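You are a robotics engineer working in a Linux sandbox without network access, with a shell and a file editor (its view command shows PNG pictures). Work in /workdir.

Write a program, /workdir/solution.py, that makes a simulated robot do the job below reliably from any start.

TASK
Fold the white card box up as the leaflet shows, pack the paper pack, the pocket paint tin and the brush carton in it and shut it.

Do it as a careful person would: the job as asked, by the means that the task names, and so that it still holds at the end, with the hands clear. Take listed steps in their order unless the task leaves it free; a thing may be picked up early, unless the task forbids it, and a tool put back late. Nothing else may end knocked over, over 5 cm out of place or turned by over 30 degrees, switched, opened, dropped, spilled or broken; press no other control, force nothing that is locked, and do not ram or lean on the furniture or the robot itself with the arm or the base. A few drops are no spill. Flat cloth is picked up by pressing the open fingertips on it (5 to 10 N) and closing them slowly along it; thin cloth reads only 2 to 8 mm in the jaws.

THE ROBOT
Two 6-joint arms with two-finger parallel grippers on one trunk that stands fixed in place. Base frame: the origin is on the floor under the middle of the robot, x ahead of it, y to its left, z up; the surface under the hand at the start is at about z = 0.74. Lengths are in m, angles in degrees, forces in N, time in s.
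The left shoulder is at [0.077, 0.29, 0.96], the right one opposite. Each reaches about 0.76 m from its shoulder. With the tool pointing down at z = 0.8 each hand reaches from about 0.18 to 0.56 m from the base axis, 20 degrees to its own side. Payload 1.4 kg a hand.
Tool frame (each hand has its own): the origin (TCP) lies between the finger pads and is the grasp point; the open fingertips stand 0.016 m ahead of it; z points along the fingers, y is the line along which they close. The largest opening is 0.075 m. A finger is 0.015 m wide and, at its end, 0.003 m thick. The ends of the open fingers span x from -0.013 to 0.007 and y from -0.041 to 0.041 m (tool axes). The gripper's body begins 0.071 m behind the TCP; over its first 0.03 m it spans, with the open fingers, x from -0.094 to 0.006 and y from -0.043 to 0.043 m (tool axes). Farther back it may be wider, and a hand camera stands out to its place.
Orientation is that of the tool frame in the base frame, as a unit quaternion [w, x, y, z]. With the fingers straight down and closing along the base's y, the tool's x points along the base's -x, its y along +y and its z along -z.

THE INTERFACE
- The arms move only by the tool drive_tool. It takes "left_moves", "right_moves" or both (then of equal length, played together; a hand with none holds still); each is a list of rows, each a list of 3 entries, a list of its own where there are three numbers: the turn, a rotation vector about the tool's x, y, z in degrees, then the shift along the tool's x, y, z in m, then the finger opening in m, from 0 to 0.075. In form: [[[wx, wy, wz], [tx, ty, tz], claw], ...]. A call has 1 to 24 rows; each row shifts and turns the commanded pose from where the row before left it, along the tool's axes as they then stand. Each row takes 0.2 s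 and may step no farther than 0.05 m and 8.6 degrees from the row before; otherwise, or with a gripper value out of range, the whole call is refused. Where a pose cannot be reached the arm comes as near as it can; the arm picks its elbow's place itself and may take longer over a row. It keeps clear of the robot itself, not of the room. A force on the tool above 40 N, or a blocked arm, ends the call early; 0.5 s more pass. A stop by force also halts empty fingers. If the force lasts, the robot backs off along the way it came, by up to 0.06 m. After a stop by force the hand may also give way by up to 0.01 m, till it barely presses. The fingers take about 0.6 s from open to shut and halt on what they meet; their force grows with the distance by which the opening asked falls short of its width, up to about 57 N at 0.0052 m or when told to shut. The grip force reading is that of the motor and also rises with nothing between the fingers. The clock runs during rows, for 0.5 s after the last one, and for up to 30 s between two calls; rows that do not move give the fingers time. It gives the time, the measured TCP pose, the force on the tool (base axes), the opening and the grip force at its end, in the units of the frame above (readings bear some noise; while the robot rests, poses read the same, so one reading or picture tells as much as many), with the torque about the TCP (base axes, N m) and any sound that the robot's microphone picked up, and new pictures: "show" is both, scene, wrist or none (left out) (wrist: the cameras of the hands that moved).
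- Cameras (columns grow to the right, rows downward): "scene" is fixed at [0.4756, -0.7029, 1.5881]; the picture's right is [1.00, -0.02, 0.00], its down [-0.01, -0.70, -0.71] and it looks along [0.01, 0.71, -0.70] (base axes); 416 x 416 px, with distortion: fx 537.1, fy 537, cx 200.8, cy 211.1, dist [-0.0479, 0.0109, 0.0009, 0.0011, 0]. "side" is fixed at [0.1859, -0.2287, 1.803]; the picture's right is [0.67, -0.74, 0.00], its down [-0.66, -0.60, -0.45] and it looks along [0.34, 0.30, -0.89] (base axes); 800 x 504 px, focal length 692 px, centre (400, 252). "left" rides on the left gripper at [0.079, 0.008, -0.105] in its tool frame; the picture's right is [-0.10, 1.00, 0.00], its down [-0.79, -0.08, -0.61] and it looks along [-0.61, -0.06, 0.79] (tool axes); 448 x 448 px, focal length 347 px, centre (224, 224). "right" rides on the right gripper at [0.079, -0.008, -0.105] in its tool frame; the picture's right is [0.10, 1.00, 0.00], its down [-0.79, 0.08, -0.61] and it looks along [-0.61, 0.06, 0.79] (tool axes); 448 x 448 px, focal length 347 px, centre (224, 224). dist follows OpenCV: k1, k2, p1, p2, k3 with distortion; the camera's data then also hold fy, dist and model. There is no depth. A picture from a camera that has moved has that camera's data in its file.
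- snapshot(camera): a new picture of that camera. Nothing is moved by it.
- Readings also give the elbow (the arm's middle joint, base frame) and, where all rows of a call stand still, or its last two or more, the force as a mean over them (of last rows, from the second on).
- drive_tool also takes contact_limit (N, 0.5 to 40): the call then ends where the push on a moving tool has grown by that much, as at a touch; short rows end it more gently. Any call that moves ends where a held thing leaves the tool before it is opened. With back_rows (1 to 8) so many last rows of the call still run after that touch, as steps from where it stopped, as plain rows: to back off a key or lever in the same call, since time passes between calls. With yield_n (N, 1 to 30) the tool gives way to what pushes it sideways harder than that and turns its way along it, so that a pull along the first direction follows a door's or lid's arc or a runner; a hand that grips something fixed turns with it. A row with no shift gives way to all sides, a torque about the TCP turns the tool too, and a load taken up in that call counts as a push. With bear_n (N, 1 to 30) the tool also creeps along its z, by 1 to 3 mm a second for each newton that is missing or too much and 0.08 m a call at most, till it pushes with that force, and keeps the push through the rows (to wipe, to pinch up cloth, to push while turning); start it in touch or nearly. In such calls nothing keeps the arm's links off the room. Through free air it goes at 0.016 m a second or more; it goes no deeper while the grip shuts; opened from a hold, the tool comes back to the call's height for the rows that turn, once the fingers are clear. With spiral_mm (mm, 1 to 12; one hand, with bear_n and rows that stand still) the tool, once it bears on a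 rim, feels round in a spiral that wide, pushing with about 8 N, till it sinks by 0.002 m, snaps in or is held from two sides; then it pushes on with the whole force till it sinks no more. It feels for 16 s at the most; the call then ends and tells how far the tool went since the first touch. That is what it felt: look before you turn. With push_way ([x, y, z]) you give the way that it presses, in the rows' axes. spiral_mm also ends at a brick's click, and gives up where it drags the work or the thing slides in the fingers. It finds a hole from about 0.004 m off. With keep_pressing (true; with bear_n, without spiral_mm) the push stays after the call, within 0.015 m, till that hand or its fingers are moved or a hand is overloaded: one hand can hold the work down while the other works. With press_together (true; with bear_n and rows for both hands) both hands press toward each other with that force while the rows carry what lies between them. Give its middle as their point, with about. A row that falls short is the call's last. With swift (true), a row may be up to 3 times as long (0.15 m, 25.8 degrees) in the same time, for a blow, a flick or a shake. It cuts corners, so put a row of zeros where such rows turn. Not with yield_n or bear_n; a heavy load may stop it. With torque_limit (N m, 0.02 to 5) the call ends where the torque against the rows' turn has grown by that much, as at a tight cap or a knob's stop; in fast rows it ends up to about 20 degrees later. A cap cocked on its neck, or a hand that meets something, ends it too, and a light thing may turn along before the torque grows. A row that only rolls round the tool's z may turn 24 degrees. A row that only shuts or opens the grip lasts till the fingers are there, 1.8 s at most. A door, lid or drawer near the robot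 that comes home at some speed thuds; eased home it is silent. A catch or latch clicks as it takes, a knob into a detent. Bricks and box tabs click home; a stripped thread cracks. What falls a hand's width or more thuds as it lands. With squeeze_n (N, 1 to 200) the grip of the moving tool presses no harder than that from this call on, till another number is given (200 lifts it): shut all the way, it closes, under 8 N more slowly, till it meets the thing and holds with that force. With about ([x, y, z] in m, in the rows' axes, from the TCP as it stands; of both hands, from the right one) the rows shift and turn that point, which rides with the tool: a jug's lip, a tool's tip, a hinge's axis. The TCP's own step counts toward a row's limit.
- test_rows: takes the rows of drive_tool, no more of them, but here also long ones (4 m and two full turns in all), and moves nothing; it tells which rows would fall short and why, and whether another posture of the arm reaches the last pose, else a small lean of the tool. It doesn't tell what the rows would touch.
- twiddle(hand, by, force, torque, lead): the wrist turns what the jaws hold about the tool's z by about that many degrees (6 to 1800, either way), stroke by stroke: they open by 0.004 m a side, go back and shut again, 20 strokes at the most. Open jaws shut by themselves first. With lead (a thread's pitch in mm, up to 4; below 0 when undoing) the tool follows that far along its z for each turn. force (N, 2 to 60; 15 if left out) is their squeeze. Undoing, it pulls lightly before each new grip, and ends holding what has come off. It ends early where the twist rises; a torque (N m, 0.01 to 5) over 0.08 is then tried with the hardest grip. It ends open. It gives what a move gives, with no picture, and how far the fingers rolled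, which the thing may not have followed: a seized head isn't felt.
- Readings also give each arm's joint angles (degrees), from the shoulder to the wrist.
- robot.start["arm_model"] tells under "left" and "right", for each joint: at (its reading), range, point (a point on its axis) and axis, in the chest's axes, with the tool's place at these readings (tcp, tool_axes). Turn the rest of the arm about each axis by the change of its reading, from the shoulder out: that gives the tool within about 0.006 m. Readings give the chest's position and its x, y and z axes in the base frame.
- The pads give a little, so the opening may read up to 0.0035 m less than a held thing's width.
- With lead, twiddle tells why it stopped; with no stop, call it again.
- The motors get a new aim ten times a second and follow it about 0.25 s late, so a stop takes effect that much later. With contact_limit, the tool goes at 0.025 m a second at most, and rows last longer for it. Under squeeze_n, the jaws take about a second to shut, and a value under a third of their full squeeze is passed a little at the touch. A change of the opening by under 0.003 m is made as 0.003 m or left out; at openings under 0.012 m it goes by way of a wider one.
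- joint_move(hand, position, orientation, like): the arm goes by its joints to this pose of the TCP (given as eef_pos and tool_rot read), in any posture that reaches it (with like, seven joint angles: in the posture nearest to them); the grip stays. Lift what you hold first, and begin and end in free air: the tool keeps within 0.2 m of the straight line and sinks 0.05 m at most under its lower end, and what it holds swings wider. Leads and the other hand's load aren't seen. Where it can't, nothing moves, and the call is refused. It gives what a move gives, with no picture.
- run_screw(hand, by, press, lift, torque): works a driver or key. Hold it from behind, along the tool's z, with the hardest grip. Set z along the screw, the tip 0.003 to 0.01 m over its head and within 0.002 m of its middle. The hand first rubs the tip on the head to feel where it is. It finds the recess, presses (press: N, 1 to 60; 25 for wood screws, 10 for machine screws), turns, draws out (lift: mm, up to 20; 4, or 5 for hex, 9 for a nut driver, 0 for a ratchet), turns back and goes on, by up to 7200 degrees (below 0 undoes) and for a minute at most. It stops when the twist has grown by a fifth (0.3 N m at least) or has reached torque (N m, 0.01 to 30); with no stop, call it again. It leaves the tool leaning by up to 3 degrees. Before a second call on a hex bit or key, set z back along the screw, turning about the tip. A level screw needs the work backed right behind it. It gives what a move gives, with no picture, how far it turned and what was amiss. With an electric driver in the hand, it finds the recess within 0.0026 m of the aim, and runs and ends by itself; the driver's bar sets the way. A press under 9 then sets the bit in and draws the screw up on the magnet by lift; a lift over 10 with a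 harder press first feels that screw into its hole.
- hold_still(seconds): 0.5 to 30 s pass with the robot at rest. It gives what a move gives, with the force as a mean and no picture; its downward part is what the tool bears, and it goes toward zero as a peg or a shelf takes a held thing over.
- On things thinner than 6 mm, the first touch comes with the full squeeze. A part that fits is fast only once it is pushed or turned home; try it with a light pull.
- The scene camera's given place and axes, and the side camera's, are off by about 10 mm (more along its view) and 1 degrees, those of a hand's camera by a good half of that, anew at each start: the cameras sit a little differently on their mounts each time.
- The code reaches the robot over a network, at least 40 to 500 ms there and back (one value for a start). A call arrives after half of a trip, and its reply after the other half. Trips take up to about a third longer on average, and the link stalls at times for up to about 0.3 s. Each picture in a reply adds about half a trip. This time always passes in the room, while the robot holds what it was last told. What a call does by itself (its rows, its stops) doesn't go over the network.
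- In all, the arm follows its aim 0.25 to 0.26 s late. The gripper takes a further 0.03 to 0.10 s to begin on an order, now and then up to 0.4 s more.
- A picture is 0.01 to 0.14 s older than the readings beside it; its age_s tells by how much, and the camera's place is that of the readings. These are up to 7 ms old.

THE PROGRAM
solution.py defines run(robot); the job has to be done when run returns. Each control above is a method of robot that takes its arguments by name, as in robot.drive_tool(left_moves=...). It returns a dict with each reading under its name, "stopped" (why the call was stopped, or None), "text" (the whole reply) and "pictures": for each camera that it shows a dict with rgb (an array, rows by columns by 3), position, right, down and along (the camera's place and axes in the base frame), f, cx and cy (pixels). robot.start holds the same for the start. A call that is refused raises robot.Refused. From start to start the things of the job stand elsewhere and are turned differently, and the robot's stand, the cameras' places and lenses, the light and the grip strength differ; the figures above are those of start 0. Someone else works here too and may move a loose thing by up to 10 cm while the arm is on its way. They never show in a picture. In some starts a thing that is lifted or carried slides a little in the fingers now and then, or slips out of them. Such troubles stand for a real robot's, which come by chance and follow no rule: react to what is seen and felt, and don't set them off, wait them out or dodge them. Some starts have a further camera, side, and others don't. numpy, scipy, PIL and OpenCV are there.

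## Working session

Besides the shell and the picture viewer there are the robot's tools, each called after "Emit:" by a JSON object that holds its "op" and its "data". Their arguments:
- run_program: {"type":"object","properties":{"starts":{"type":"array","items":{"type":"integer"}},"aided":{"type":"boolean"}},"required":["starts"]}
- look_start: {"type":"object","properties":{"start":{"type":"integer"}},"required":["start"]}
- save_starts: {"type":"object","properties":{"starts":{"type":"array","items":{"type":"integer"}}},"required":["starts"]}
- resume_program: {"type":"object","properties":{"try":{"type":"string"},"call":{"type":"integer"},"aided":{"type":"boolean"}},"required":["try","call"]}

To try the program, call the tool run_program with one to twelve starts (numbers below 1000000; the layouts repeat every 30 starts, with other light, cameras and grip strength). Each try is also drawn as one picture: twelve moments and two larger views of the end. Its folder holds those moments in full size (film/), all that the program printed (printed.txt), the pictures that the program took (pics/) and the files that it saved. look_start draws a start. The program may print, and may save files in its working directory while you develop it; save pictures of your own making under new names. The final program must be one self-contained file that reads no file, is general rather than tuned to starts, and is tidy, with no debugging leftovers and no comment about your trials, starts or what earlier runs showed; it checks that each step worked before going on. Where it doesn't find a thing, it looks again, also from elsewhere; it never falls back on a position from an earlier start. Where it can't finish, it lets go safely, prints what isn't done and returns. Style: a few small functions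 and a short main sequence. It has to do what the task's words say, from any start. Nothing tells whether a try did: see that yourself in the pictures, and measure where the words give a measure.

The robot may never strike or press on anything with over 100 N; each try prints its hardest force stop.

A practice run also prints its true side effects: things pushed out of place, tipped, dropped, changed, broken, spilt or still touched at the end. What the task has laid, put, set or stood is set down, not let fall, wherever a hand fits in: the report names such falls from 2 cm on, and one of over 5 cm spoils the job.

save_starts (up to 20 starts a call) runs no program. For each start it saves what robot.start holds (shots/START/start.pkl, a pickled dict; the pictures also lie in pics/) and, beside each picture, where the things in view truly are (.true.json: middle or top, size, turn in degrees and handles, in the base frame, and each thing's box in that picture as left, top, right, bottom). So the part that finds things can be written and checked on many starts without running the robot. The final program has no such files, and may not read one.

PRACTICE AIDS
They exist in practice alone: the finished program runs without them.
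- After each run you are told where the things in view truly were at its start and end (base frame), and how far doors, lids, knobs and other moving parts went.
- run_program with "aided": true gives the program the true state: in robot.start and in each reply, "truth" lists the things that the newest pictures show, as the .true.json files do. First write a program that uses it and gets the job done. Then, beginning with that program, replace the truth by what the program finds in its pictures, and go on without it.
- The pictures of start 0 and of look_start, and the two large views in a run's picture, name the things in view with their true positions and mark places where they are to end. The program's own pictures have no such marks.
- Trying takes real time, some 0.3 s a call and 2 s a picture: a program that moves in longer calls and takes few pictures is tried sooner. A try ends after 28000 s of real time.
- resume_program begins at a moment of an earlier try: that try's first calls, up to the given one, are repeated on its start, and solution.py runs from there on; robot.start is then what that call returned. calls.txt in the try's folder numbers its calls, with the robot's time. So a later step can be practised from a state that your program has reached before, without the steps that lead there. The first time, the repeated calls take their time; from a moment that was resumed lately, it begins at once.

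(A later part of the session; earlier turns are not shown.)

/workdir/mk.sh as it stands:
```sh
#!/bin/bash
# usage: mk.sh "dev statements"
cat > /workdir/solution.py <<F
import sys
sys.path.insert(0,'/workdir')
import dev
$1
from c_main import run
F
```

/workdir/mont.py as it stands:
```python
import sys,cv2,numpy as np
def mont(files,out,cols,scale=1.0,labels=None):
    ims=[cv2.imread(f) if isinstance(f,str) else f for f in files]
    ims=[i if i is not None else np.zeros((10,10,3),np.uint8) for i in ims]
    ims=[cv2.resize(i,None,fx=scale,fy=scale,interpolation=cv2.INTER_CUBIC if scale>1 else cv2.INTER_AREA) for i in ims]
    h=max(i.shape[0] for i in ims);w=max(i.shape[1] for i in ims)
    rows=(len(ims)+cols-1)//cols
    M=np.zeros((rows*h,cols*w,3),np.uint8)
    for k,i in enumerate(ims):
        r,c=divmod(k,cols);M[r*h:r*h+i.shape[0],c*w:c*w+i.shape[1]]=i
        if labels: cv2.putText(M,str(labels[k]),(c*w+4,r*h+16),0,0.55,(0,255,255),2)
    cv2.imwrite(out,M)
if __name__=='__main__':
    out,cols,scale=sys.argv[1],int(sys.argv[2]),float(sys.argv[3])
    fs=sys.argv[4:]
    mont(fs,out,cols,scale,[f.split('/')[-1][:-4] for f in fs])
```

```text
truly, at the start (base frame, m): white card box middle [0.487, 0.139, 0.741], turned -24.0 degrees; paper pack middle [0.445, -0.105, 0.748], turned -115.0 degrees; white card box inside top [0.488, 0.14, 0.743], turned -24.0 degrees; pocket paint tin middle [0.484, -0.224, 0.749], turned -152.0 degrees; brush carton middle [0.341, -0.138, 0.748], turned 56.0 degrees; white card box left front ear middle [0.344, 0.09, 0.741], turned to -0.0 degrees (shut 90.0, open 0.0); white card box inner wall middle [0.423, -0.006, 0.741], turned to 0.0 degrees (shut 90.0, open 0.0); white card box wall top middle [0.434, 0.02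, 0.741], turned to -0.0 degrees (shut 90.0, open 0.0); white card box left side middle [0.385, 0.184, 0.741], turned to 0.0 degrees (shut 90.0, open 0.0); white card box front wall middle [0.446, 0.046, 0.741], turned to -0.0 degrees (shut 90.0, open 0.0); white card box right front ear middle [0.548, 0.0, 0.741], turned to -0.0 degrees (shut 90.0, open 0.0); white card box left back ear middle [0.426, 0.276, 0.741], turned to 0.0 degrees (shut 90.0, open 0.0); white card box back wall middle [0.528, 0.232, 0.741], turned to -0.0 degrees (shut 90.0, open 0.0); white card box right side middle [0.589, 0.094, 0.741], turned to 0.0 degrees (shut 90.0, open 0.0); white card box left lid wing middle [0.476, 0.364, 0.741], turned to 0.0 degrees (shut 90.0, open 0.0)
truly, at the end (base frame, m): white card box middle [0.404, 0.152, 0.741], turned 1.0 degrees; paper pack middle [0.381, 0.187, 0.751], turned -179.0 degrees; white card box inside top [0.404, 0.153, 0.743], turned 1.0 degrees; pocket paint tin middle [0.383, 0.126, 0.752], turned -179.0 degrees; brush carton middle [0.452, 0.152, 0.751], turned -89.0 degrees; brass thumb nut middle [0.369, 0.65, 0.746], turned -90.0 degrees; white card box left back ear middle [0.343, 0.224, 0.767], turned to 89.4 degrees (shut 90.0, open 0.0); brass thumb nut middle [0.369, 0.71, 0.746], turned -90.0 degrees; white card box back wall middle [0.402, 0.229, 0.767], turned to 87.6 degrees (shut 90.0, open 0.0); white card box left lid wing middle [0.321, 0.154, 0.771], turned to 89.2 degrees (shut 90.0, open 0.0); white card box left side middle [0.317, 0.15, 0.767], turned to 89.5 degrees (shut 90.0, open 0.0); white page block middle [0.534, 0.616, 0.801], turned 0.0 degrees; white card box right back ear middle [0.461, 0.226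, 0.767], turned to 89.4 degrees (shut 90.0, open 0.0); white card box lid middle [0.403, 0.159, 0.79], turned to 93.9 degrees (shut 90.0, open 0.0); blue divider middle [0.54, 0.661, 0.801], turned 0.0 degrees; brown page block middle [0.534, 0.704, 0.801], turned 0.0 degrees
truly, parts that move: white card box left front ear turns from 90 (shut) to 0 (open) degrees: -0 at the start, -5.7 to 153.3 on the way, 89.6 at the end; white card box inner wall turns from 90 (shut) to 0 (open) degrees: 0 at the start, 0 to 124.2 on the way, 88.1 at the end; white card box wall top turns from 90 (shut) to 0 (open) degrees: -0 at the start, -0.1 to 92.4 on the way, 91.1 at the end; white card box left side turns from 90 (shut) to 0 (open) degrees: 0 at the start, 0 to 137.3 on the way, 89.5 at the end; white card box front wall turns from 90 (shut) to 0 (open) degrees: -0 at the start, -1.2 to 90.7 on the way, 89.4 at the end; white card box right front ear turns from 90 (shut) to 0 (open) degrees: -0 at the start, -11.1 to 153.4 on the way, 89.6 at the end; white card box left back ear turns from 90 (shut) to 0 (open) degrees: 0 at the start, -5.7 to 160.3 on the way, 89.4 at the end; white card box back wall turns from 90 (shut) to 0 (open) degrees: -0 at the start, -1.6 to 90.5 on the way, 87.6 at the end
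The box is folded, packed and shut.

start 322: the program ran to its end; ended at 1403 s after 664 calls; force stops 1, the hardest at 40 N; side effects: none; picture: runs/141_start322/film.png
truly, at the start (base frame, m): white card box middle [0.505, 0.028, 0.741], turned 20.0 degrees; paper pack middle [0.567, -0.235, 0.748], turned -63.0 degrees; white card box inside top [0.504, 0.03, 0.743], turned 20.0 degrees; pocket paint tin middle [0.429, -0.227, 0.749], turned 159.0 degrees; brush carton middle [0.698, -0.277, 0.748], turned 180.0 degrees; white card box left back ear middle [0.366, 0.086, 0.741], turned to 0.0 degrees (shut 90.0, open 0.0); white card box left side middle [0.399, -0.009, 0.741], turned to 0.0 degrees (shut 90.0, open 0.0); white card box left lid wing middle [0.342, 0.184, 0.741], turned to 0.0 degrees (shut 90.0, open 0.0); white card box left front ear middle [0.434, -0.106, 0.741], turned to -0.0 degrees (shut 90.0, open 0.0); white card box back wall middle [0.47, 0.124, 0.741], turned to -0.0 degrees (shut 90.0, open 0.0); white card box lid middle [0.438, 0.215, 0.741], turned to 0.0 degrees (shut 90.0, open 0.0); white card box inner wall middle [0.558, -0.121, 0.741], turned to 0.0 degrees (shut 90.0, open 0.0); white card box wall top middle [0.548, -0.095, 0.741], turned to -0.0 degrees (shut 90.0, open 0.0); white card box front wall middle [0.539, -0.068, 0.741], turned to -0.0 degrees (shut 90.0, open 0.0); white card box lid flap middle [0.407, 0.301, 0.741], turned to 0.0 degrees (shut 90.0, open 0.0); white card box right back ear middle [0.576, 0.161, 0.741], turned to 0.0 degrees (shut 90.0, open 0.0)
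truly, at the end (base frame, m): white card box middle [0.413, 0.142, 0.741], turned 0.0 degrees; white card box inside top [0.413, 0.144, 0.743], turned 0.0 degrees; pocket paint tin middle [0.391, 0.118, 0.752], turned 180.0 degrees; brush carton middle [0.462, 0.148, 0.751], turned 89.0 degrees; brass thumb nut middle [0.419, 0.6, 0.746], turned -90.0 degrees; white card box left back ear middle [0.354, 0.216, 0.767], turned to 89.6 degrees (shut 90.0, open 0.0); brass thumb nut middle [0.419, 0.66, 0.746], turned -90.0 degrees; white card box back wall middle [0.413, 0.22, 0.767], turned to 87.6 degrees (shut 90.0, open 0.0); white card box left lid wing middle [0.33, 0.148, 0.769], turned to 88.5 degrees (shut 90.0, open 0.0); white card box left side middle [0.326, 0.143, 0.767], turned to 89.7 degrees (shut 90.0, open 0.0); white card box right back ear middle [0.472, 0.216, 0.767], turned to 89.4 degrees (shut 90.0, open 0.0); white card box lid middle [0.413, 0.149, 0.788], turned to 94.9 degrees (shut 90.0, open 0.0); white page block middle [0.584, 0.566, 0.801], turned 0.0 degrees; blue divider middle [0.59, 0.611, 0.801], turned 0.0 degrees
truly, parts that move: white card box left back ear turns from 90 (shut) to 0 (open) degrees: 0 at the start, -2.2 to 160.3 on the way, 89.6 at the end; white card box left side turns from 90 (shut) to 0 (open) degrees: 0 at the start, 0 to 135.5 on the way, 89.7 at the end; white card box left lid wing turns from 90 (shut) to 0 (open) degrees: 0 at the start, 0 to 152.5 on the way, 88.5 at the end; white card box left front ear turns from 90 (shut) to 0 (open) degrees: -0 at the start, -2.2 to 154.4 on the way, 89.6 at the end; white card box back wall turns from 90 (shut) to 0 (open) degrees: -0 at the start, -1.2 to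 90.6 on the way, 87.6 at the end; white card box lid turns from 90 (shut) to 0 (open) degrees: 0 at the start, -2.2 to 95 on the way, 94.9 at the end; white card box inner wall turns from 90 (shut) to 0 (open) degrees: 0 at the start, 0 to 123.9 on the way, 87 at the end; white card box wall top turns from 90 (shut) to 0 (open) degrees: -0 at the start, -0.1 to 93.4 on the way, 93.4 at the end
The box is folded, packed and shut.

start 323: the program ran to its end; ended at 1178 s after 625 calls; force stops 0; side effects: none; picture: runs/141_start323/film.png
truly, at the start (base frame, m): white card box middle [0.468, 0.125, 0.741], turned -13.0 degrees; paper pack middle [0.417, -0.144, 0.748], turned -81.0 degrees; white card box inside top [0.469, 0.127, 0.743], turned -13.0 degrees; pocket paint tin middle [0.304, -0.169, 0.749], turned -117.0 degrees; brush carton middle [0.553, -0.114, 0.748], turned -78.0 degrees; white card box left front ear middle [0.336, 0.051, 0.741], turned to -0.0 degrees (shut 90.0, open 0.0); white card box left side middle [0.359, 0.151, 0.741], turned to 0.0 degrees (shut 90.0, open 0.0); white card box front wall middle [0.445, 0.026, 0.741], turned to -0.0 degrees (shut 90.0, open 0.0); white card box left back ear middle [0.382, 0.249, 0.741], turned to 0.0 degrees (shut 90.0, open 0.0); white card box wall top middle [0.439, -0.001, 0.741], turned to -0.0 degrees (shut 90.0, open 0.0); white card box inner wall middle [0.432, -0.029, 0.741], turned to -0.0 degrees (shut 90.0, open 0.0); white card box back wall middle [0.491, 0.225, 0.741], turned to -0.0 degrees (shut 90.0, open 0.0); white card box left lid wing middle [0.415, 0.345, 0.741], turned to 0.0 degrees (shut 90.0, open 0.0); white card box right front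 ear middle [0.554, 0.0, 0.741], turned to -0.0 degrees (shut 90.0, open 0.0); white card box right side middle [0.577, 0.1, 0.741], turned to 0.0 degrees (shut 90.0, open 0.0); white card box lid middle [0.513, 0.319, 0.741], turned to 0.0 degrees (shut 90.0, open 0.0)
truly, at the end (base frame, m): white card box middle [0.396, 0.161, 0.741], turned 1.0 degrees; white card box inside top [0.396, 0.162, 0.743], turned 1.0 degrees; pocket paint tin middle [0.372, 0.133, 0.752], turned -178.0 degrees; brush carton middle [0.444, 0.168, 0.751], turned 91.0 degrees; brass thumb nut middle [0.319, 0.65, 0.746], turned -90.0 degrees; white card box left back ear middle [0.336, 0.233, 0.767], turned to 89.5 degrees (shut 90.0, open 0.0); white page block middle [0.484, 0.616, 0.801], turned 0.0 degrees; white card box back wall middle [0.395, 0.238, 0.767], turned to 87.9 degrees (shut 90.0, open 0.0); blue divider middle [0.49, 0.661, 0.801], turned 0.0 degrees; white card box left lid wing middle [0.313, 0.164, 0.769], turned to 88.4 degrees (shut 90.0, open 0.0); white card box left side middle [0.309, 0.159, 0.767], turned to 89.7 degrees (shut 90.0, open 0.0); brown page block middle [0.484, 0.704, 0.801], turned 0.0 degrees; slotted block middle [0.484, 0.66, 0.753], turned -90.0 degrees; white card box right back ear middle [0.453, 0.235, 0.767], turned to 89.5 degrees (shut 90.0, open 0.0); white card box lid middle [0.396, 0.167, 0.788], turned to 94.6 degrees (shut 90.0, open 0.0)
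truly, parts that move: white card box left front ear turns from 90 (shut) to 0 (open) degrees: -0 at the start, -4.8 to 154.4 on the way, 89.6 at the end; white card box left side turns from 90 (shut) to 0 (open) degrees: 0 at the start, 0 to 136.9 on the way, 89.7 at the end; white card box front wall turns from 90 (shut) to 0 (open) degrees: -0 at the start, -0.5 to 92.4 on the way, 89.5 at the end; white card box left back ear turns from 90 (shut) to 0 (open) degrees: 0 at the start, -4.8 to 159.8 on the way, 89.5 at the end; white card box wall top turns from 90 (shut) to 0 (open) degrees: -0 at the start, -0.1 to 93.3 on the way, 93.2 at the end; white card box inner wall turns from 90 (shut) to 0 (open) degrees: -0 at the start, -0 to 123.5 on the way, 87.2 at the end; white card box back wall turns from 90 (shut) to 0 (open) degrees: -0 at the start, -1.5 to 90.5 on the way, 87.9 at the end; white card box left lid wing turns from 90 (shut) to 0 (open) degrees: 0 at the start, 0 to 153.3 on the way, 88.4 at the end
The box is folded, packed and shut.
```

```bash
cd /workdir && cat chk.py chk2.py && python3 chk.py 141 && python3 chk2.py 141
```

```text
import sys,glob,cv2,numpy as np
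from mont import mont
run=sys.argv[1];A=[];B=[];L=[]
for d in sorted(glob.glob(f'runs/{run}_start*/')):
    fs=sorted(glob.glob(d+'pics/*_left.png'));best=(0,None)
    for f in fs[-30:]:
        im=cv2.imread(f);h,s,v=cv2.split(cv2.cvtColor(im[...,::-1].astype(np.float32)+12,cv2.COLOR_RGB2HSV))
        n=min(((h>a)&(h<b)&(s>c)&(v>70)).sum() for a,b,c in[(5,63,0.55),(155,215,0.3),(240,330,0.25)])
        if n>500: best=(n,im)
    A.append(best[1]);L.append(d.split('start')[1][:-1])
    B.append(cv2.imread(sorted(glob.glob(d+'film/*'))[-1]))
    print(d,open(d+'printed.txt').read().strip().replace('\n',' / '))
mont(A,'/tmp/a.png',6,0.7,L);mont(B,'/tmp/b.png',4,1,L)
print(sorted(glob.glob(d+'film/*'))[-4:],B[0].shape)
import sys,glob,cv2,json,numpy as np
from mont import mont
run=sys.argv[1];A=[];L=[]
for cam in('left','side'):
  for d in sorted(glob.glob(f'runs/{run}_start*/')):
    f=sorted(glob.glob(d+f'pics/*_{cam}.png'),key=lambda f:int(f.split('/')[-1].split('_')[0]))
    if not f: A.append(None);L.append('');continue
    f=f[-1];im=cv2.imread(f)
    if cam=='side':
        j=json.load(open(f[:-3]+'json'));p=np.array([0.41,0.155,0.77])-j['position']
        z=p@j['along'];u=int(j['cx']+j['f']*(p@j['right'])/z);v=int(j['cy']+j['f']*(p@j['down'])/z)
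        im=cv2.resize(cv2.getRectSubPix(im,(200,200),(u,v)),(448,448),interpolation=cv2.INTER_CUBIC)
    A.append(im);L.append(d.split('start')[1][:-1])
mont(A,'/tmp/b.png',6,0.66,L)
runs/141_start312/ The box is folded, packed and shut.
runs/141_start313/ The box is folded, packed and shut.
runs/141_start314/ The box is folded, packed and shut.
runs/141_start315/ The box is folded, packed and shut.
runs/141_start316/ The box is folded, packed and shut.
runs/141_start317/ The box is folded, packed and shut.
runs/141_start318/ The box is folded, packed and shut.
runs/141_start319/ The box is folded, packed and shut.
runs/141_start320/ The box is folded, packed and shut.
runs/141_start321/ The box is folded, packed and shut.
runs/141_start322/ The box is folded, packed and shut.
runs/141_start323/ The box is folded, packed and shut.
['runs/141_start323/film/08_702s.png', 'runs/141_start323/film/09_873s.png', 'runs/141_start323/film/10_1026s.png', 'runs/141_start323/film/11_1178s.png'] (400, 640, 3)
```

View /tmp/a.png

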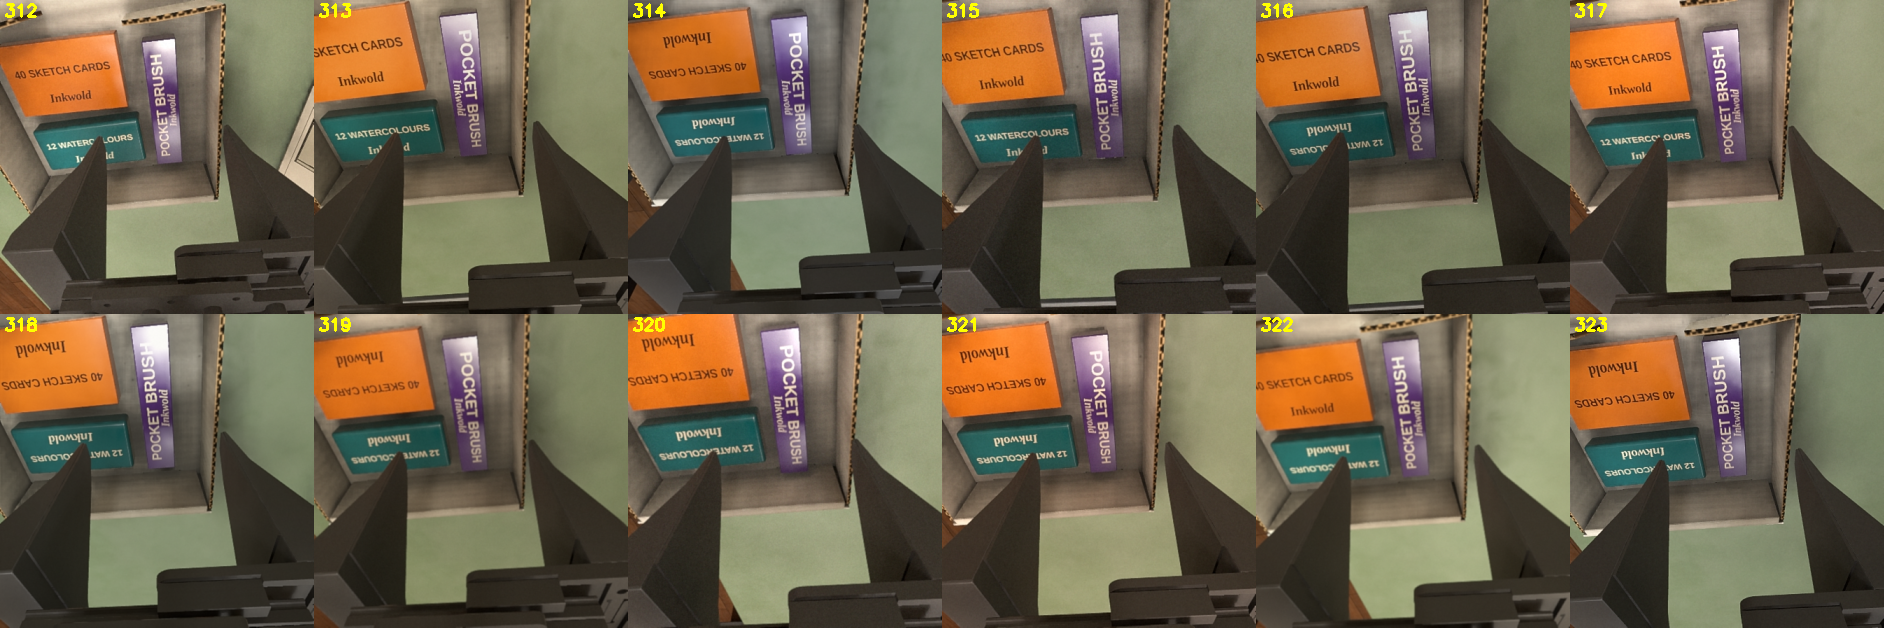

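View /tmp/b.png

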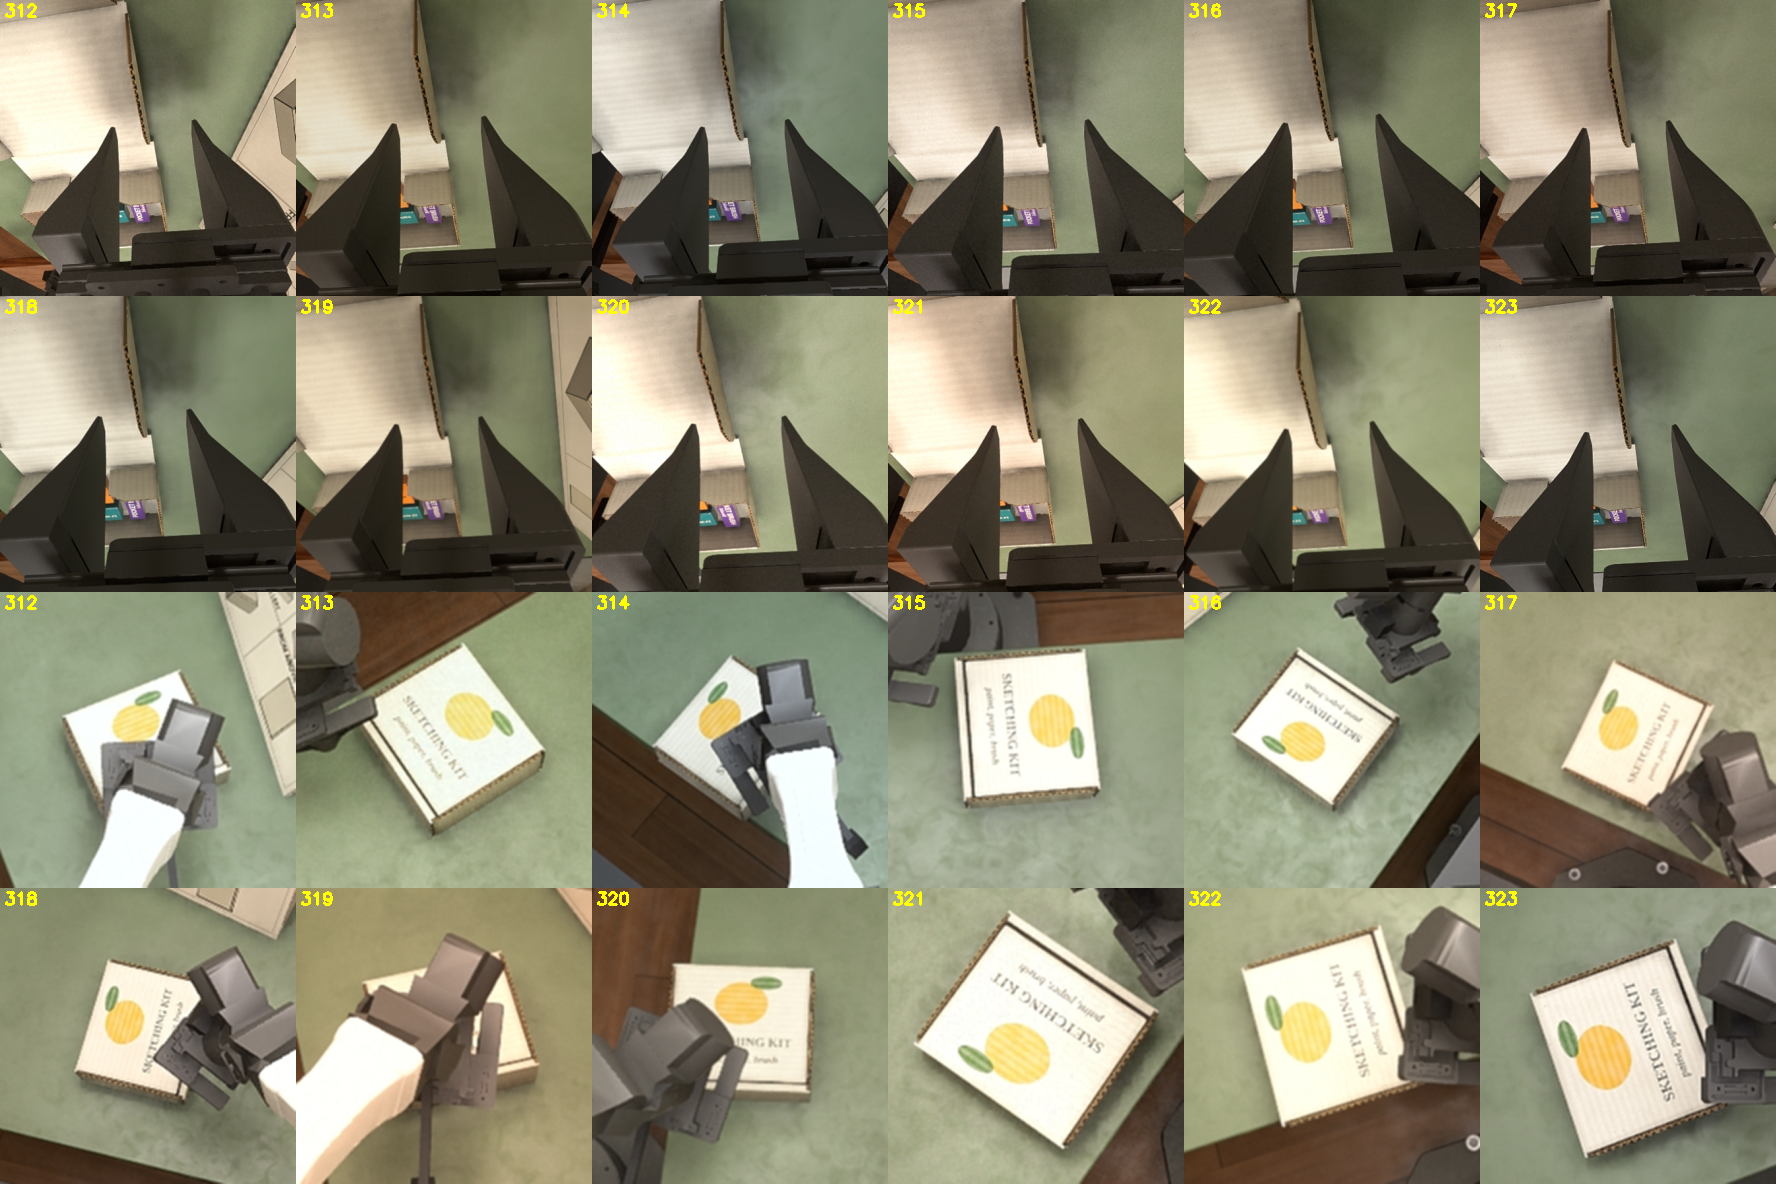

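```bash
cd /workdir && python3 chk.py 141 >/dev/null && cp /tmp/b.png /tmp/c.png && ls runs/141_start312 | head -20
```

```text
calls.txt
film
film.png
pics
printed.txt
solution.py
```

View /workdir/runs/141_start312/film.png

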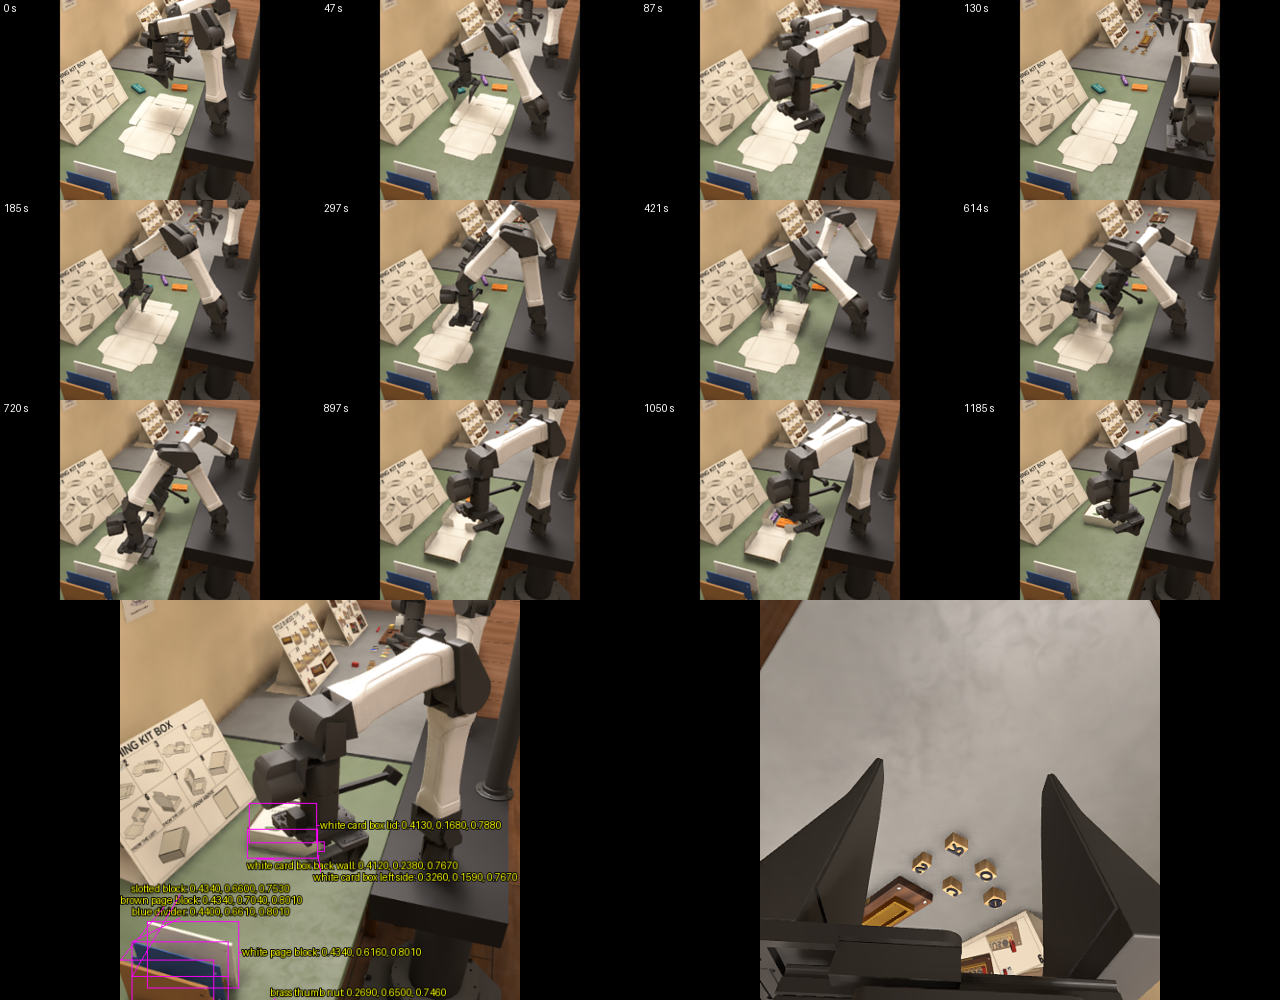

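```bash
cd /workdir && ./mk.sh "" && cat solution.py
```

```text
import sys
sys.path.insert(0,'/workdir')
import dev

from c_main import run
```

Emit:
{"op": "run_program", "data": {"starts": [324,325,326,327,328,329,330,331,332,333,334,335]}}

```text
start 324: the program ran to its end; ended at 1347 s after 652 calls; force stops 0; side effects: none; picture: runs/142_start324/film.png
truly, at the start (base frame, m): white card box middle [0.546, 0.135, 0.741], turned 18.0 degrees; paper pack middle [0.465, -0.123, 0.748], turned 62.0 degrees; white card box inside top [0.545, 0.137, 0.743], turned 18.0 degrees; pocket paint tin middle [0.41, -0.244, 0.749], turned 6.0 degrees; brush carton middle [0.727, -0.155, 0.748], turned -144.0 degrees; white card box left back ear middle [0.408, 0.197, 0.741], turned to 0.0 degrees (shut 90.0, open 0.0); white card box left side middle [0.439, 0.101, 0.741], turned to 0.0 degrees (shut 90.0, open 0.0); white card box left lid wing middle [0.388, 0.296, 0.741], turned to 0.0 degrees (shut 90.0, open 0.0); white card box left front ear middle [0.471, 0.003, 0.741], turned to -0.0 degrees (shut 90.0, open 0.0); white card box back wall middle [0.514, 0.232, 0.741], turned to -0.0 degrees (shut 90.0, open 0.0); white card box lid middle [0.485, 0.324, 0.741], turned to 0.0 degrees (shut 90.0, open 0.0); white card box front wall middle [0.577, 0.038, 0.741], turned to -0.0 degrees (shut 90.0, open 0.0); white card box wall top middle [0.586, 0.011, 0.741], turned to -0.0 degrees (shut 90.0, open 0.0); white card box inner wall middle [0.594, -0.015, 0.741], turned to -0.0 degrees (shut 90.0, open 0.0); white card box lid flap middle [0.457, 0.411, 0.741], turned to 0.0 degrees (shut 90.0, open 0.0); white card box right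 back ear middle [0.621, 0.266, 0.741], turned to 0.0 degrees (shut 90.0, open 0.0)
truly, at the end (base frame, m): white card box middle [0.419, 0.146, 0.741], turned -1.0 degrees; paper pack middle [0.395, 0.182, 0.751], turned -1.0 degrees; white card box inside top [0.419, 0.148, 0.743], turned -1.0 degrees; pocket paint tin middle [0.398, 0.122, 0.752], turned 0.0 degrees; brush carton middle [0.469, 0.139, 0.751], turned 88.0 degrees; white card box left back ear middle [0.362, 0.221, 0.767], turned to 89.4 degrees (shut 90.0, open 0.0); brass thumb nut middle [0.419, 0.65, 0.746], turned -90.0 degrees; white card box back wall middle [0.421, 0.224, 0.767], turned to 87.5 degrees (shut 90.0, open 0.0); brass thumb nut middle [0.419, 0.71, 0.746], turned -90.0 degrees; white card box left lid wing middle [0.337, 0.152, 0.771], turned to 87.9 degrees (shut 90.0, open 0.0); white card box left side middle [0.333, 0.148, 0.767], turned to 89.6 degrees (shut 90.0, open 0.0); white card box lid middle [0.419, 0.153, 0.79], turned to 93.7 degrees (shut 90.0, open 0.0); white card box right back ear middle [0.479, 0.218, 0.767], turned to 89.4 degrees (shut 90.0, open 0.0); white page block middle [0.584, 0.616, 0.801], turned 0.0 degrees
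truly, parts that move: white card box left back ear turns from 90 (shut) to 0 (open) degrees: 0 at the start, -5.4 to 160.4 on the way, 89.4 at the end; white card box left side turns from 90 (shut) to 0 (open) degrees: 0 at the start, 0 to 137.2 on the way, 89.6 at the end; white card box left lid wing turns from 90 (shut) to 0 (open) degrees: 0 at the start, 0 to 150.4 on the way, 87.9 at the end; white card box left front ear turns from 90 (shut) to 0 (open) degrees: -0 at the start, -5.4 to 153.4 on the way, 89.6 at the end; white card box back wall turns from 90 (shut) to 0 (open) degrees: -0 at the start, -1.3 to 90.5 on the way, 87.5 at the end; white card box lid turns from 90 (shut) to 0 (open) degrees: 0 at the start, -1.9 to 93.8 on the way, 93.7 at the end; white card box front wall turns from 90 (shut) to 0 (open) degrees: -0 at the start, -1 to 90.8 on the way, 89.5 at the end; white card box wall top turns from 90 (shut) to 0 (open) degrees: -0 at the start, -0.1 to 92.4 on the way, 92.3 at the end

start 325: the program ran to its end; ended at 1191 s after 636 calls; force stops 0; side effects: none; picture: runs/142_start325/film.png
truly, at the start (base frame, m): white card box middle [0.542, 0.153, 0.741], turned 38.0 degrees; paper pack middle [0.565, -0.253, 0.748], turned -2.0 degrees; white card box inside top [0.541, 0.155, 0.743], turned 38.0 degrees; pocket paint tin middle [0.426, -0.149, 0.749], turned 88.0 degrees; brush carton middle [0.58, -0.134, 0.748], turned 121.0 degrees; white card box left back ear middle [0.392, 0.163, 0.741], turned to 0.0 degrees (shut 90.0, open 0.0); white card box left lid wing middle [0.338, 0.248, 0.741], turned to 0.0 degrees (shut 90.0, open 0.0); white card box left side middle [0.455, 0.084, 0.741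], turned to 0.0 degrees (shut 90.0, open 0.0); white card box back wall middle [0.479, 0.233, 0.741], turned to -0.0 degrees (shut 90.0, open 0.0); white card box lid middle [0.419, 0.309, 0.741], turned to -0.0 degrees (shut 90.0, open 0.0); white card box left front ear middle [0.519, 0.004, 0.741], turned to -0.0 degrees (shut 90.0, open 0.0); white card box lid flap middle [0.362, 0.381, 0.741], turned to 0.0 degrees (shut 90.0, open 0.0); white card box front wall middle [0.606, 0.074, 0.741], turned to -0.0 degrees (shut 90.0, open 0.0); white card box right lid wing middle [0.496, 0.374, 0.741], turned to 0.0 degrees (shut 90.0, open 0.0); white card box right back ear middle [0.567, 0.302, 0.741], turned to 0.0 degrees (shut 90.0, open 0.0); white card box wall top middle [0.623, 0.051, 0.741], turned to -0.0 degrees (shut 90.0, open 0.0)
truly, at the end (base frame, m): white card box middle [0.41, 0.147, 0.741], turned -1.0 degrees; paper pack middle [0.385, 0.184, 0.751], turned 0.0 degrees; white card box inside top [0.41, 0.149, 0.743], turned -1.0 degrees; pocket paint tin middle [0.385, 0.122, 0.752], turned 0.0 degrees; brush carton middle [0.459, 0.146, 0.751], turned 89.0 degrees; brass thumb nut middle [0.419, 0.6, 0.746], turned -90.0 degrees; white card box left back ear middle [0.352, 0.222, 0.767], turned to 89.4 degrees (shut 90.0, open 0.0); brass thumb nut middle [0.419, 0.66, 0.746], turned -90.0 degrees; white card box back wall middle [0.411, 0.225, 0.767], turned to 87.7 degrees (shut 90.0, open 0.0); white card box left lid wing middle [0.327, 0.153, 0.769], turned to 89.6 degrees (shut 90.0, open 0.0); white card box left side middle [0.323, 0.149, 0.767], turned to 89.7 degrees (shut 90.0, open 0.0); white card box right back ear middle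 [0.469, 0.22, 0.767], turned to 89.4 degrees (shut 90.0, open 0.0); white card box lid middle [0.41, 0.154, 0.788], turned to 94.9 degrees (shut 90.0, open 0.0); white page block middle [0.584, 0.566, 0.801], turned 0.0 degrees; blue divider middle [0.59, 0.611, 0.801], turned 0.0 degrees
truly, parts that move: white card box left back ear turns from 90 (shut) to 0 (open) degrees: 0 at the start, -5.8 to 159.8 on the way, 89.4 at the end; white card box left lid wing turns from 90 (shut) to 0 (open) degrees: 0 at the start, 0 to 156.1 on the way, 89.6 at the end; white card box left side turns from 90 (shut) to 0 (open) degrees: 0 at the start, 0 to 137.4 on the way, 89.7 at the end; white card box back wall turns from 90 (shut) to 0 (open) degrees: -0 at the start, -1.3 to 90.5 on the way, 87.7 at the end; white card box lid turns from 90 (shut) to 0 (open) degrees: -0 at the start, -0.5 to 94.9 on the way, 94.9 at the end; white card box left front ear turns from 90 (shut) to 0 (open) degrees: -0 at the start, -5.9 to 154.4 on the way, 89.6 at the end; white card box lid flap turns from 90 (shut) to 0 (open) degrees: 0 at the start, 0 to 106.2 on the way, 83.4 at the end; white card box front wall turns from 90 (shut) to 0 (open) degrees: -0 at the start, -1.6 to 90.9 on the way, 89.5 at the end

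start 326: the program ran to its end; ended at 1199 s after 632 calls; force stops 0; side effects: none; picture: runs/142_start326/film.png
truly, at the start (base frame, m): white card box middle [0.495, 0.257, 0.741], turned 9.0 degrees; paper pack middle [0.432, -0.096, 0.748], turned -76.0 degrees; white card box inside top [0.495, 0.259, 0.743], turned 9.0 degrees; pocket paint tin middle [0.322, -0.067, 0.749], turned 36.0 degrees; brush carton middle [0.595, -0.096, 0.748], turned -162.0 degrees; white card box left side middle [0.384, 0.241, 0.741], turned to 0.0 degrees (shut 90.0, open 0.0); white card box left front ear middle [0.4, 0.139, 0.741], turned to -0.0 degrees (shut 90.0, open 0.0); white card box left back ear middle [0.369, 0.341, 0.741], turned to 0.0 degrees (shut 90.0, open 0.0); white card box front wall middle [0.51, 0.157, 0.741], turned to -0.0 degrees (shut 90.0, open 0.0); white card box wall top middle [0.514, 0.129, 0.741], turned to -0.0 degrees (shut 90.0, open 0.0); white card box inner wall middle [0.519, 0.101, 0.741], turned to -0.0 degrees (shut 90.0, open 0.0); white card box back wall middle [0.479, 0.358, 0.741], turned to -0.0 degrees (shut 90.0, open 0.0); white card box left lid wing middle [0.364, 0.441, 0.741], turned to 0.0 degrees (shut 90.0, open 0.0); white card box right side middle [0.605, 0.274, 0.741], turned to 0.0 degrees (shut 90.0, open 0.0); white card box right front ear middle [0.621, 0.173, 0.741], turned to -0.0 degrees (shut 90.0, open 0.0); white card box lid middle [0.465, 0.453, 0.741], turned to 0.0 degrees (shut 90.0, open 0.0)
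truly, at the end (base frame, m): white card box middle [0.413, 0.147, 0.741], turned 0.0 degrees; paper pack middle [0.39, 0.182, 0.751], turned 180.0 degrees; pocket paint tin middle [0.393, 0.122, 0.752], turned 1.0 degrees; brush carton middle [0.462, 0.146, 0.751], turned 90.0 degrees; white card box left back ear middle [0.354, 0.22, 0.767], turned to 89.4 degrees (shut 90.0, open 0.0); brass thumb nut middle [0.319, 0.75, 0.746], turned -90.0 degrees; white card box back wall middle [0.413, 0.224, 0.767], turned to 87.5 degrees (shut 90.0, open 0.0); white page block middle [0.484, 0.716, 0.801], turned 0.0 degrees; white card box left side middle [0.326, 0.147, 0.767], turned to 89.7 degrees (shut 90.0, open 0.0); white card box right back ear middle [0.471, 0.22, 0.767], turned to 89.4 degrees (shut 90.0, open 0.0); white card box lid middle [0.413, 0.154, 0.791], turned to 93.0 degrees (shut 90.0, open 0.0); brass thumb nut middle [0.319, 0.81, 0.746], turned -90.0 degrees; blue divider middle [0.49, 0.761, 0.801], turned 0.0 degrees
truly, parts that move: white card box left side turns from 90 (shut) to 0 (open) degrees: 0 at the start, 0 to 135.5 on the way, 89.7 at the end; white card box left front ear turns from 90 (shut) to 0 (open) degrees: -0 at the start, -2.2 to 154.2 on the way, 89.6 at the end; white card box left back ear turns from 90 (shut) to 0 (open) degrees: 0 at the start, -2.2 to 160 on the way, 89.4 at the end; white card box front wall turns from 90 (shut) to 0 (open) degrees: -0 at the start, -0.9 to 91.3 on the way, 89.4 at the end; white card box wall top turns from 90 (shut) to 0 (open) degrees: -0 at the start, -0.1 to 93.8 on the way, 92.4 at the end; white card box inner wall turns from 90 (shut) to 0 (open) degrees: -0 at the start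, -0 to 123.8 on the way, 86.7 at the end; white card box back wall turns from 90 (shut) to 0 (open) degrees: -0 at the start, -1.5 to 90.5 on the way, 87.5 at the end; white card box left lid wing turns from 90 (shut) to 0 (open) degrees: 0 at the start, 0 to 153.5 on the way, 87.9 at the end

start 327: the program ran to its end; ended at 1336 s after 656 calls; force stops 0; side effects: none; picture: runs/142_start327/film.png
truly, at the start (base frame, m): white card box middle [0.498, 0.18, 0.741], turned -33.0 degrees; paper pack middle [0.5, -0.081, 0.748], turned -116.0 degrees; white card box inside top [0.499, 0.182, 0.743], turned -33.0 degrees; pocket paint tin middle [0.673, -0.099, 0.749], turned -93.0 degrees; brush carton middle [0.771, -0.177, 0.748], turned 28.0 degrees; white card box left front ear middle [0.349, 0.154, 0.741], turned to -0.0 degrees (shut 90.0, open 0.0); white card box left side middle [0.404, 0.24, 0.741], turned to -0.0 degrees (shut 90.0, open 0.0); white card box front wall middle [0.443, 0.094, 0.741], turned to -0.0 degrees (shut 90.0, open 0.0); white card box wall top middle [0.428, 0.071, 0.741], turned to -0.0 degrees (shut 90.0, open 0.0); white card box inner wall middle [0.413, 0.047, 0.741], turned to 0.0 degrees (shut 90.0, open 0.0); white card box left back ear middle [0.458, 0.326, 0.741], turned to 0.0 degrees (shut 90.0, open 0.0); white card box back wall middle [0.553, 0.266, 0.741], turned to -0.0 degrees (shut 90.0, open 0.0); white card box right front ear middle [0.537, 0.034, 0.741], turned to -0.0 degrees (shut 90.0, open 0.0); white card box right side middle [0.592, 0.12, 0.741], turned to 0.0 degrees (shut 90.0, open 0.0); white card box left lid wing middle [0.521, 0.404, 0.741], turned to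 0.0 degrees (shut 90.0, open 0.0); white card box right back ear middle [0.646, 0.206, 0.741], turned to 0.0 degrees (shut 90.0, open 0.0)
truly, at the end (base frame, m): white card box middle [0.417, 0.151, 0.741], turned 1.0 degrees; paper pack middle [0.392, 0.187, 0.751], turned -180.0 degrees; white card box inside top [0.417, 0.152, 0.743], turned 1.0 degrees; pocket paint tin middle [0.398, 0.125, 0.752], turned -180.0 degrees; brush carton middle [0.468, 0.156, 0.751], turned -90.0 degrees; white card box left back ear middle [0.358, 0.224, 0.767], turned to 89.4 degrees (shut 90.0, open 0.0); brass thumb nut middle [0.419, 0.65, 0.746], turned -90.0 degrees; white card box back wall middle [0.416, 0.228, 0.767], turned to 87.6 degrees (shut 90.0, open 0.0); brass thumb nut middle [0.419, 0.71, 0.746], turned -90.0 degrees; white card box left lid wing middle [0.335, 0.154, 0.77], turned to 89.8 degrees (shut 90.0, open 0.0); white card box left side middle [0.331, 0.15, 0.767], turned to 89.7 degrees (shut 90.0, open 0.0); white card box lid middle [0.417, 0.158, 0.79], turned to 94.0 degrees (shut 90.0, open 0.0); white card box right back ear middle [0.475, 0.225, 0.767], turned to 89.4 degrees (shut 90.0, open 0.0); white page block middle [0.584, 0.616, 0.801], turned 0.0 degrees
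truly, parts that move: white card box left front ear turns from 90 (shut) to 0 (open) degrees: -0 at the start, -5.7 to 153.6 on the way, 89.6 at the end; white card box left side turns from 90 (shut) to 0 (open) degrees: -0 at the start, -0 to 137.3 on the way, 89.7 at the end; white card box front wall turns from 90 (shut) to 0 (open) degrees: -0 at the start, -0.5 to 92.3 on the way, 89.5 at the end; white card box wall top turns from 90 (shut) to 0 (open) degrees: -0 at the start, -0.1 to 93.7 on the way, 93.3 at the end; white card box inner wall turns from 90 (shut) to 0 (open) degrees: 0 at the start, 0 to 122.7 on the way, 86.8 at the end; white card box left back ear turns from 90 (shut) to 0 (open) degrees: 0 at the start, -5.7 to 160.7 on the way, 89.4 at the end; white card box back wall turns from 90 (shut) to 0 (open) degrees: -0 at the start, -1.3 to 90.5 on the way, 87.6 at the end; white card box right front ear turns from 90 (shut) to 0 (open) degrees: -0 at the start, -11.9 to 155 on the way, 89.6 at the end

start 328: the program ran to its end; ended at 1235 s after 599 calls; force stops 1, the hardest at 40 N; side effects: none; picture: runs/142_start328/film.png
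truly, at the start (base frame, m): white card box middle [0.457, 0.153, 0.741], turned 5.0 degrees; paper pack middle [0.413, -0.107, 0.748], turned -107.0 degrees; white card box inside top [0.457, 0.155, 0.743], turned 5.0 degrees; pocket paint tin middle [0.316, -0.038, 0.749], turned -77.0 degrees; brush carton middle [0.526, -0.089, 0.748], turned -153.0 degrees; white card box left side middle [0.346, 0.143, 0.741], turned to 0.0 degrees (shut 90.0, open 0.0); white card box left back ear middle [0.337, 0.244, 0.741], turned to 0.0 degrees (shut 90.0, open 0.0); white card box back wall middle [0.448, 0.255, 0.741], turned to -0.0 degrees (shut 90.0, open 0.0); white card box left front ear middle [0.355, 0.041, 0.741], turned to -0.0 degrees (shut 90.0, open 0.0); white card box left lid wing middle [0.338, 0.345, 0.741], turned to 0.0 degrees (shut 90.0, open 0.0); white card box front wall middle [0.466, 0.052, 0.741], turned to -0.0 degrees (shut 90.0, open 0.0); white card box lid middle [0.439, 0.351, 0.741], turned to 0.0 degrees (shut 90.0, open 0.0); white card box inner wall middle [0.471, -0.004, 0.741], turned to -0.0 degrees (shut 90.0, open 0.0); white card box wall top middle [0.469, 0.024, 0.741], turned to -0.0 degrees (shut 90.0, open 0.0); white card box right side middle [0.568, 0.163, 0.741], turned to 0.0 degrees (shut 90.0, open 0.0); white card box right back ear middle [0.559, 0.264, 0.741], turned to 0.0 degrees (shut 90.0, open 0.0)
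truly, at the end (base frame, m): white card box middle [0.405, 0.159, 0.741], turned 1.0 degrees; paper pack middle [0.381, 0.193, 0.751], turned 180.0 degrees; pocket paint tin middle [0.379, 0.132, 0.752], turned -179.0 degrees; brush carton middle [0.453, 0.16, 0.751], turned 91.0 degrees; white card box left back ear middle [0.345, 0.231, 0.767], turned to 89.4 degrees (shut 90.0, open 0.0); white card box back wall middle [0.403, 0.237, 0.767], turned to 87.5 degrees (shut 90.0, open 0.0); white card box left lid wing middle [0.322, 0.162, 0.771], turned to 87.9 degrees (shut 90.0, open 0.0); white card box left side middle [0.318, 0.157, 0.767], turned to 89.7 degrees (shut 90.0, open 0.0); white page block middle [0.484, 0.716, 0.801], turned 0.0 degrees; white card box right back ear middle [0.462, 0.233, 0.767], turned to 89.4 degrees (shut 90.0, open 0.0); white card box lid middle [0.405, 0.166, 0.79], turned to 93.7 degrees (shut 90.0, open 0.0); blue divider middle [0.49, 0.761, 0.801], turned 0.0 degrees
truly, parts that move: white card box left side turns from 90 (shut) to 0 (open) degrees: 0 at the start, 0 to 137.1 on the way, 89.7 at the end; white card box left back ear turns from 90 (shut) to 0 (open) degrees: 0 at the start, -5.3 to 160.2 on the way, 89.4 at the end; white card box back wall turns from 90 (shut) to 0 (open) degrees: -0 at the start, -1.4 to 90.5 on the way, 87.5 at the end; white card box left front ear turns from 90 (shut) to 0 (open) degrees: -0 at the start, -5.4 to 153.9 on the way, 89.6 at the end; white card box left lid wing turns from 90 (shut) to 0 (open) degrees: 0 at the start, 0 to 151.1 on the way, 87.9 at the end; white card box front wall turns from 90 (shut) to 0 (open) degrees: -0 at the start, -0.8 to 90.6 on the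 way, 89.5 at the end; white card box lid turns from 90 (shut) to 0 (open) degrees: 0 at the start, -0.7 to 95 on the way, 93.7 at the end; white card box inner wall turns from 90 (shut) to 0 (open) degrees: -0 at the start, -0 to 123 on the way, 86.7 at the end

start 329: the program ran to its end; ended at 1244 s after 608 calls; force stops 0; side effects: none; picture: runs/142_start329/film.png
truly, at the start (base frame, m): white card box middle [0.401, 0.173, 0.741], turned 13.0 degrees; paper pack middle [0.446, -0.106, 0.748], turned 167.0 degrees; white card box inside top [0.4, 0.174, 0.743], turned 13.0 degrees; pocket paint tin middle [0.3, -0.116, 0.749], turned -1.0 degrees; brush carton middle [0.646, -0.085, 0.748], turned -82.0 degrees; white card box left side middle [0.292, 0.147, 0.741], turned to 0.0 degrees (shut 90.0, open 0.0); white card box back wall middle [0.378, 0.272, 0.741], turned to -0.0 degrees (shut 90.0, open 0.0); white card box left back ear middle [0.269, 0.246, 0.741], turned to 0.0 degrees (shut 90.0, open 0.0); white card box front wall middle [0.424, 0.073, 0.741], turned to -0.0 degrees (shut 90.0, open 0.0); white card box left front ear middle [0.315, 0.048, 0.741], turned to -0.0 degrees (shut 90.0, open 0.0); white card box inner wall middle [0.437, 0.018, 0.741], turned to -0.0 degrees (shut 90.0, open 0.0); white card box wall top middle [0.43, 0.046, 0.741], turned to -0.0 degrees (shut 90.0, open 0.0); white card box right side middle [0.51, 0.198, 0.741], turned to 0.0 degrees (shut 90.0, open 0.0); white card box right back ear middle [0.487, 0.296, 0.741], turned to 0.0 degrees (shut 90.0, open 0.0); white card box lid middle [0.356, 0.366, 0.741], turned to 0.0 degrees (shut 90.0, open 0.0); white card box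 left lid wing middle [0.257, 0.346, 0.741], turned to 0.0 degrees (shut 90.0, open 0.0)
truly, at the end (base frame, m): white card box middle [0.406, 0.154, 0.741], turned -1.0 degrees; paper pack middle [0.382, 0.19, 0.751], turned 179.0 degrees; white card box inside top [0.406, 0.156, 0.743], turned -1.0 degrees; pocket paint tin middle [0.38, 0.127, 0.752], turned -1.0 degrees; brush carton middle [0.455, 0.152, 0.751], turned 89.0 degrees; white card box left back ear middle [0.348, 0.228, 0.767], turned to 89.5 degrees (shut 90.0, open 0.0); white card box back wall middle [0.407, 0.232, 0.767], turned to 88.1 degrees (shut 90.0, open 0.0); white card box left lid wing middle [0.324, 0.16, 0.769], turned to 89.1 degrees (shut 90.0, open 0.0); white card box left side middle [0.319, 0.155, 0.767], turned to 89.6 degrees (shut 90.0, open 0.0); white page block middle [0.484, 0.716, 0.801], turned 0.0 degrees; white card box right back ear middle [0.465, 0.227, 0.767], turned to 89.5 degrees (shut 90.0, open 0.0); white card box lid middle [0.406, 0.161, 0.788], turned to 94.5 degrees (shut 90.0, open 0.0); blue divider middle [0.49, 0.761, 0.801], turned 0.0 degrees
truly, parts that move: white card box left side turns from 90 (shut) to 0 (open) degrees: 0 at the start, 0 to 138.8 on the way, 89.6 at the end; white card box back wall turns from 90 (shut) to 0 (open) degrees: -0 at the start, -1.3 to 90.6 on the way, 88.1 at the end; white card box left back ear turns from 90 (shut) to 0 (open) degrees: 0 at the start, -8.7 to 160.1 on the way, 89.5 at the end; white card box front wall turns from 90 (shut) to 0 (open) degrees: -0 at the start, -0.6 to 91.2 on the way, 89.5 at the end; white card box left front ear turns from 90 (shut) to 0 (open) degrees: -0 at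 the start, -8.8 to 153.7 on the way, 89.6 at the end; white card box inner wall turns from 90 (shut) to 0 (open) degrees: -0 at the start, -0 to 124.8 on the way, 87.3 at the end; white card box wall top turns from 90 (shut) to 0 (open) degrees: -0 at the start, -0.1 to 93.1 on the way, 93.1 at the end; white card box right side turns from 90 (shut) to 0 (open) degrees: 0 at the start, 0 to 140 on the way, 89.6 at the end

start 330: the program ran to its end; ended at 1253 s after 647 calls; force stops 0; side effects: kit box on the floor; kit paints on the floor; kit paper on the floor; kit brush on the floor; picture: runs/142_start330/film.png
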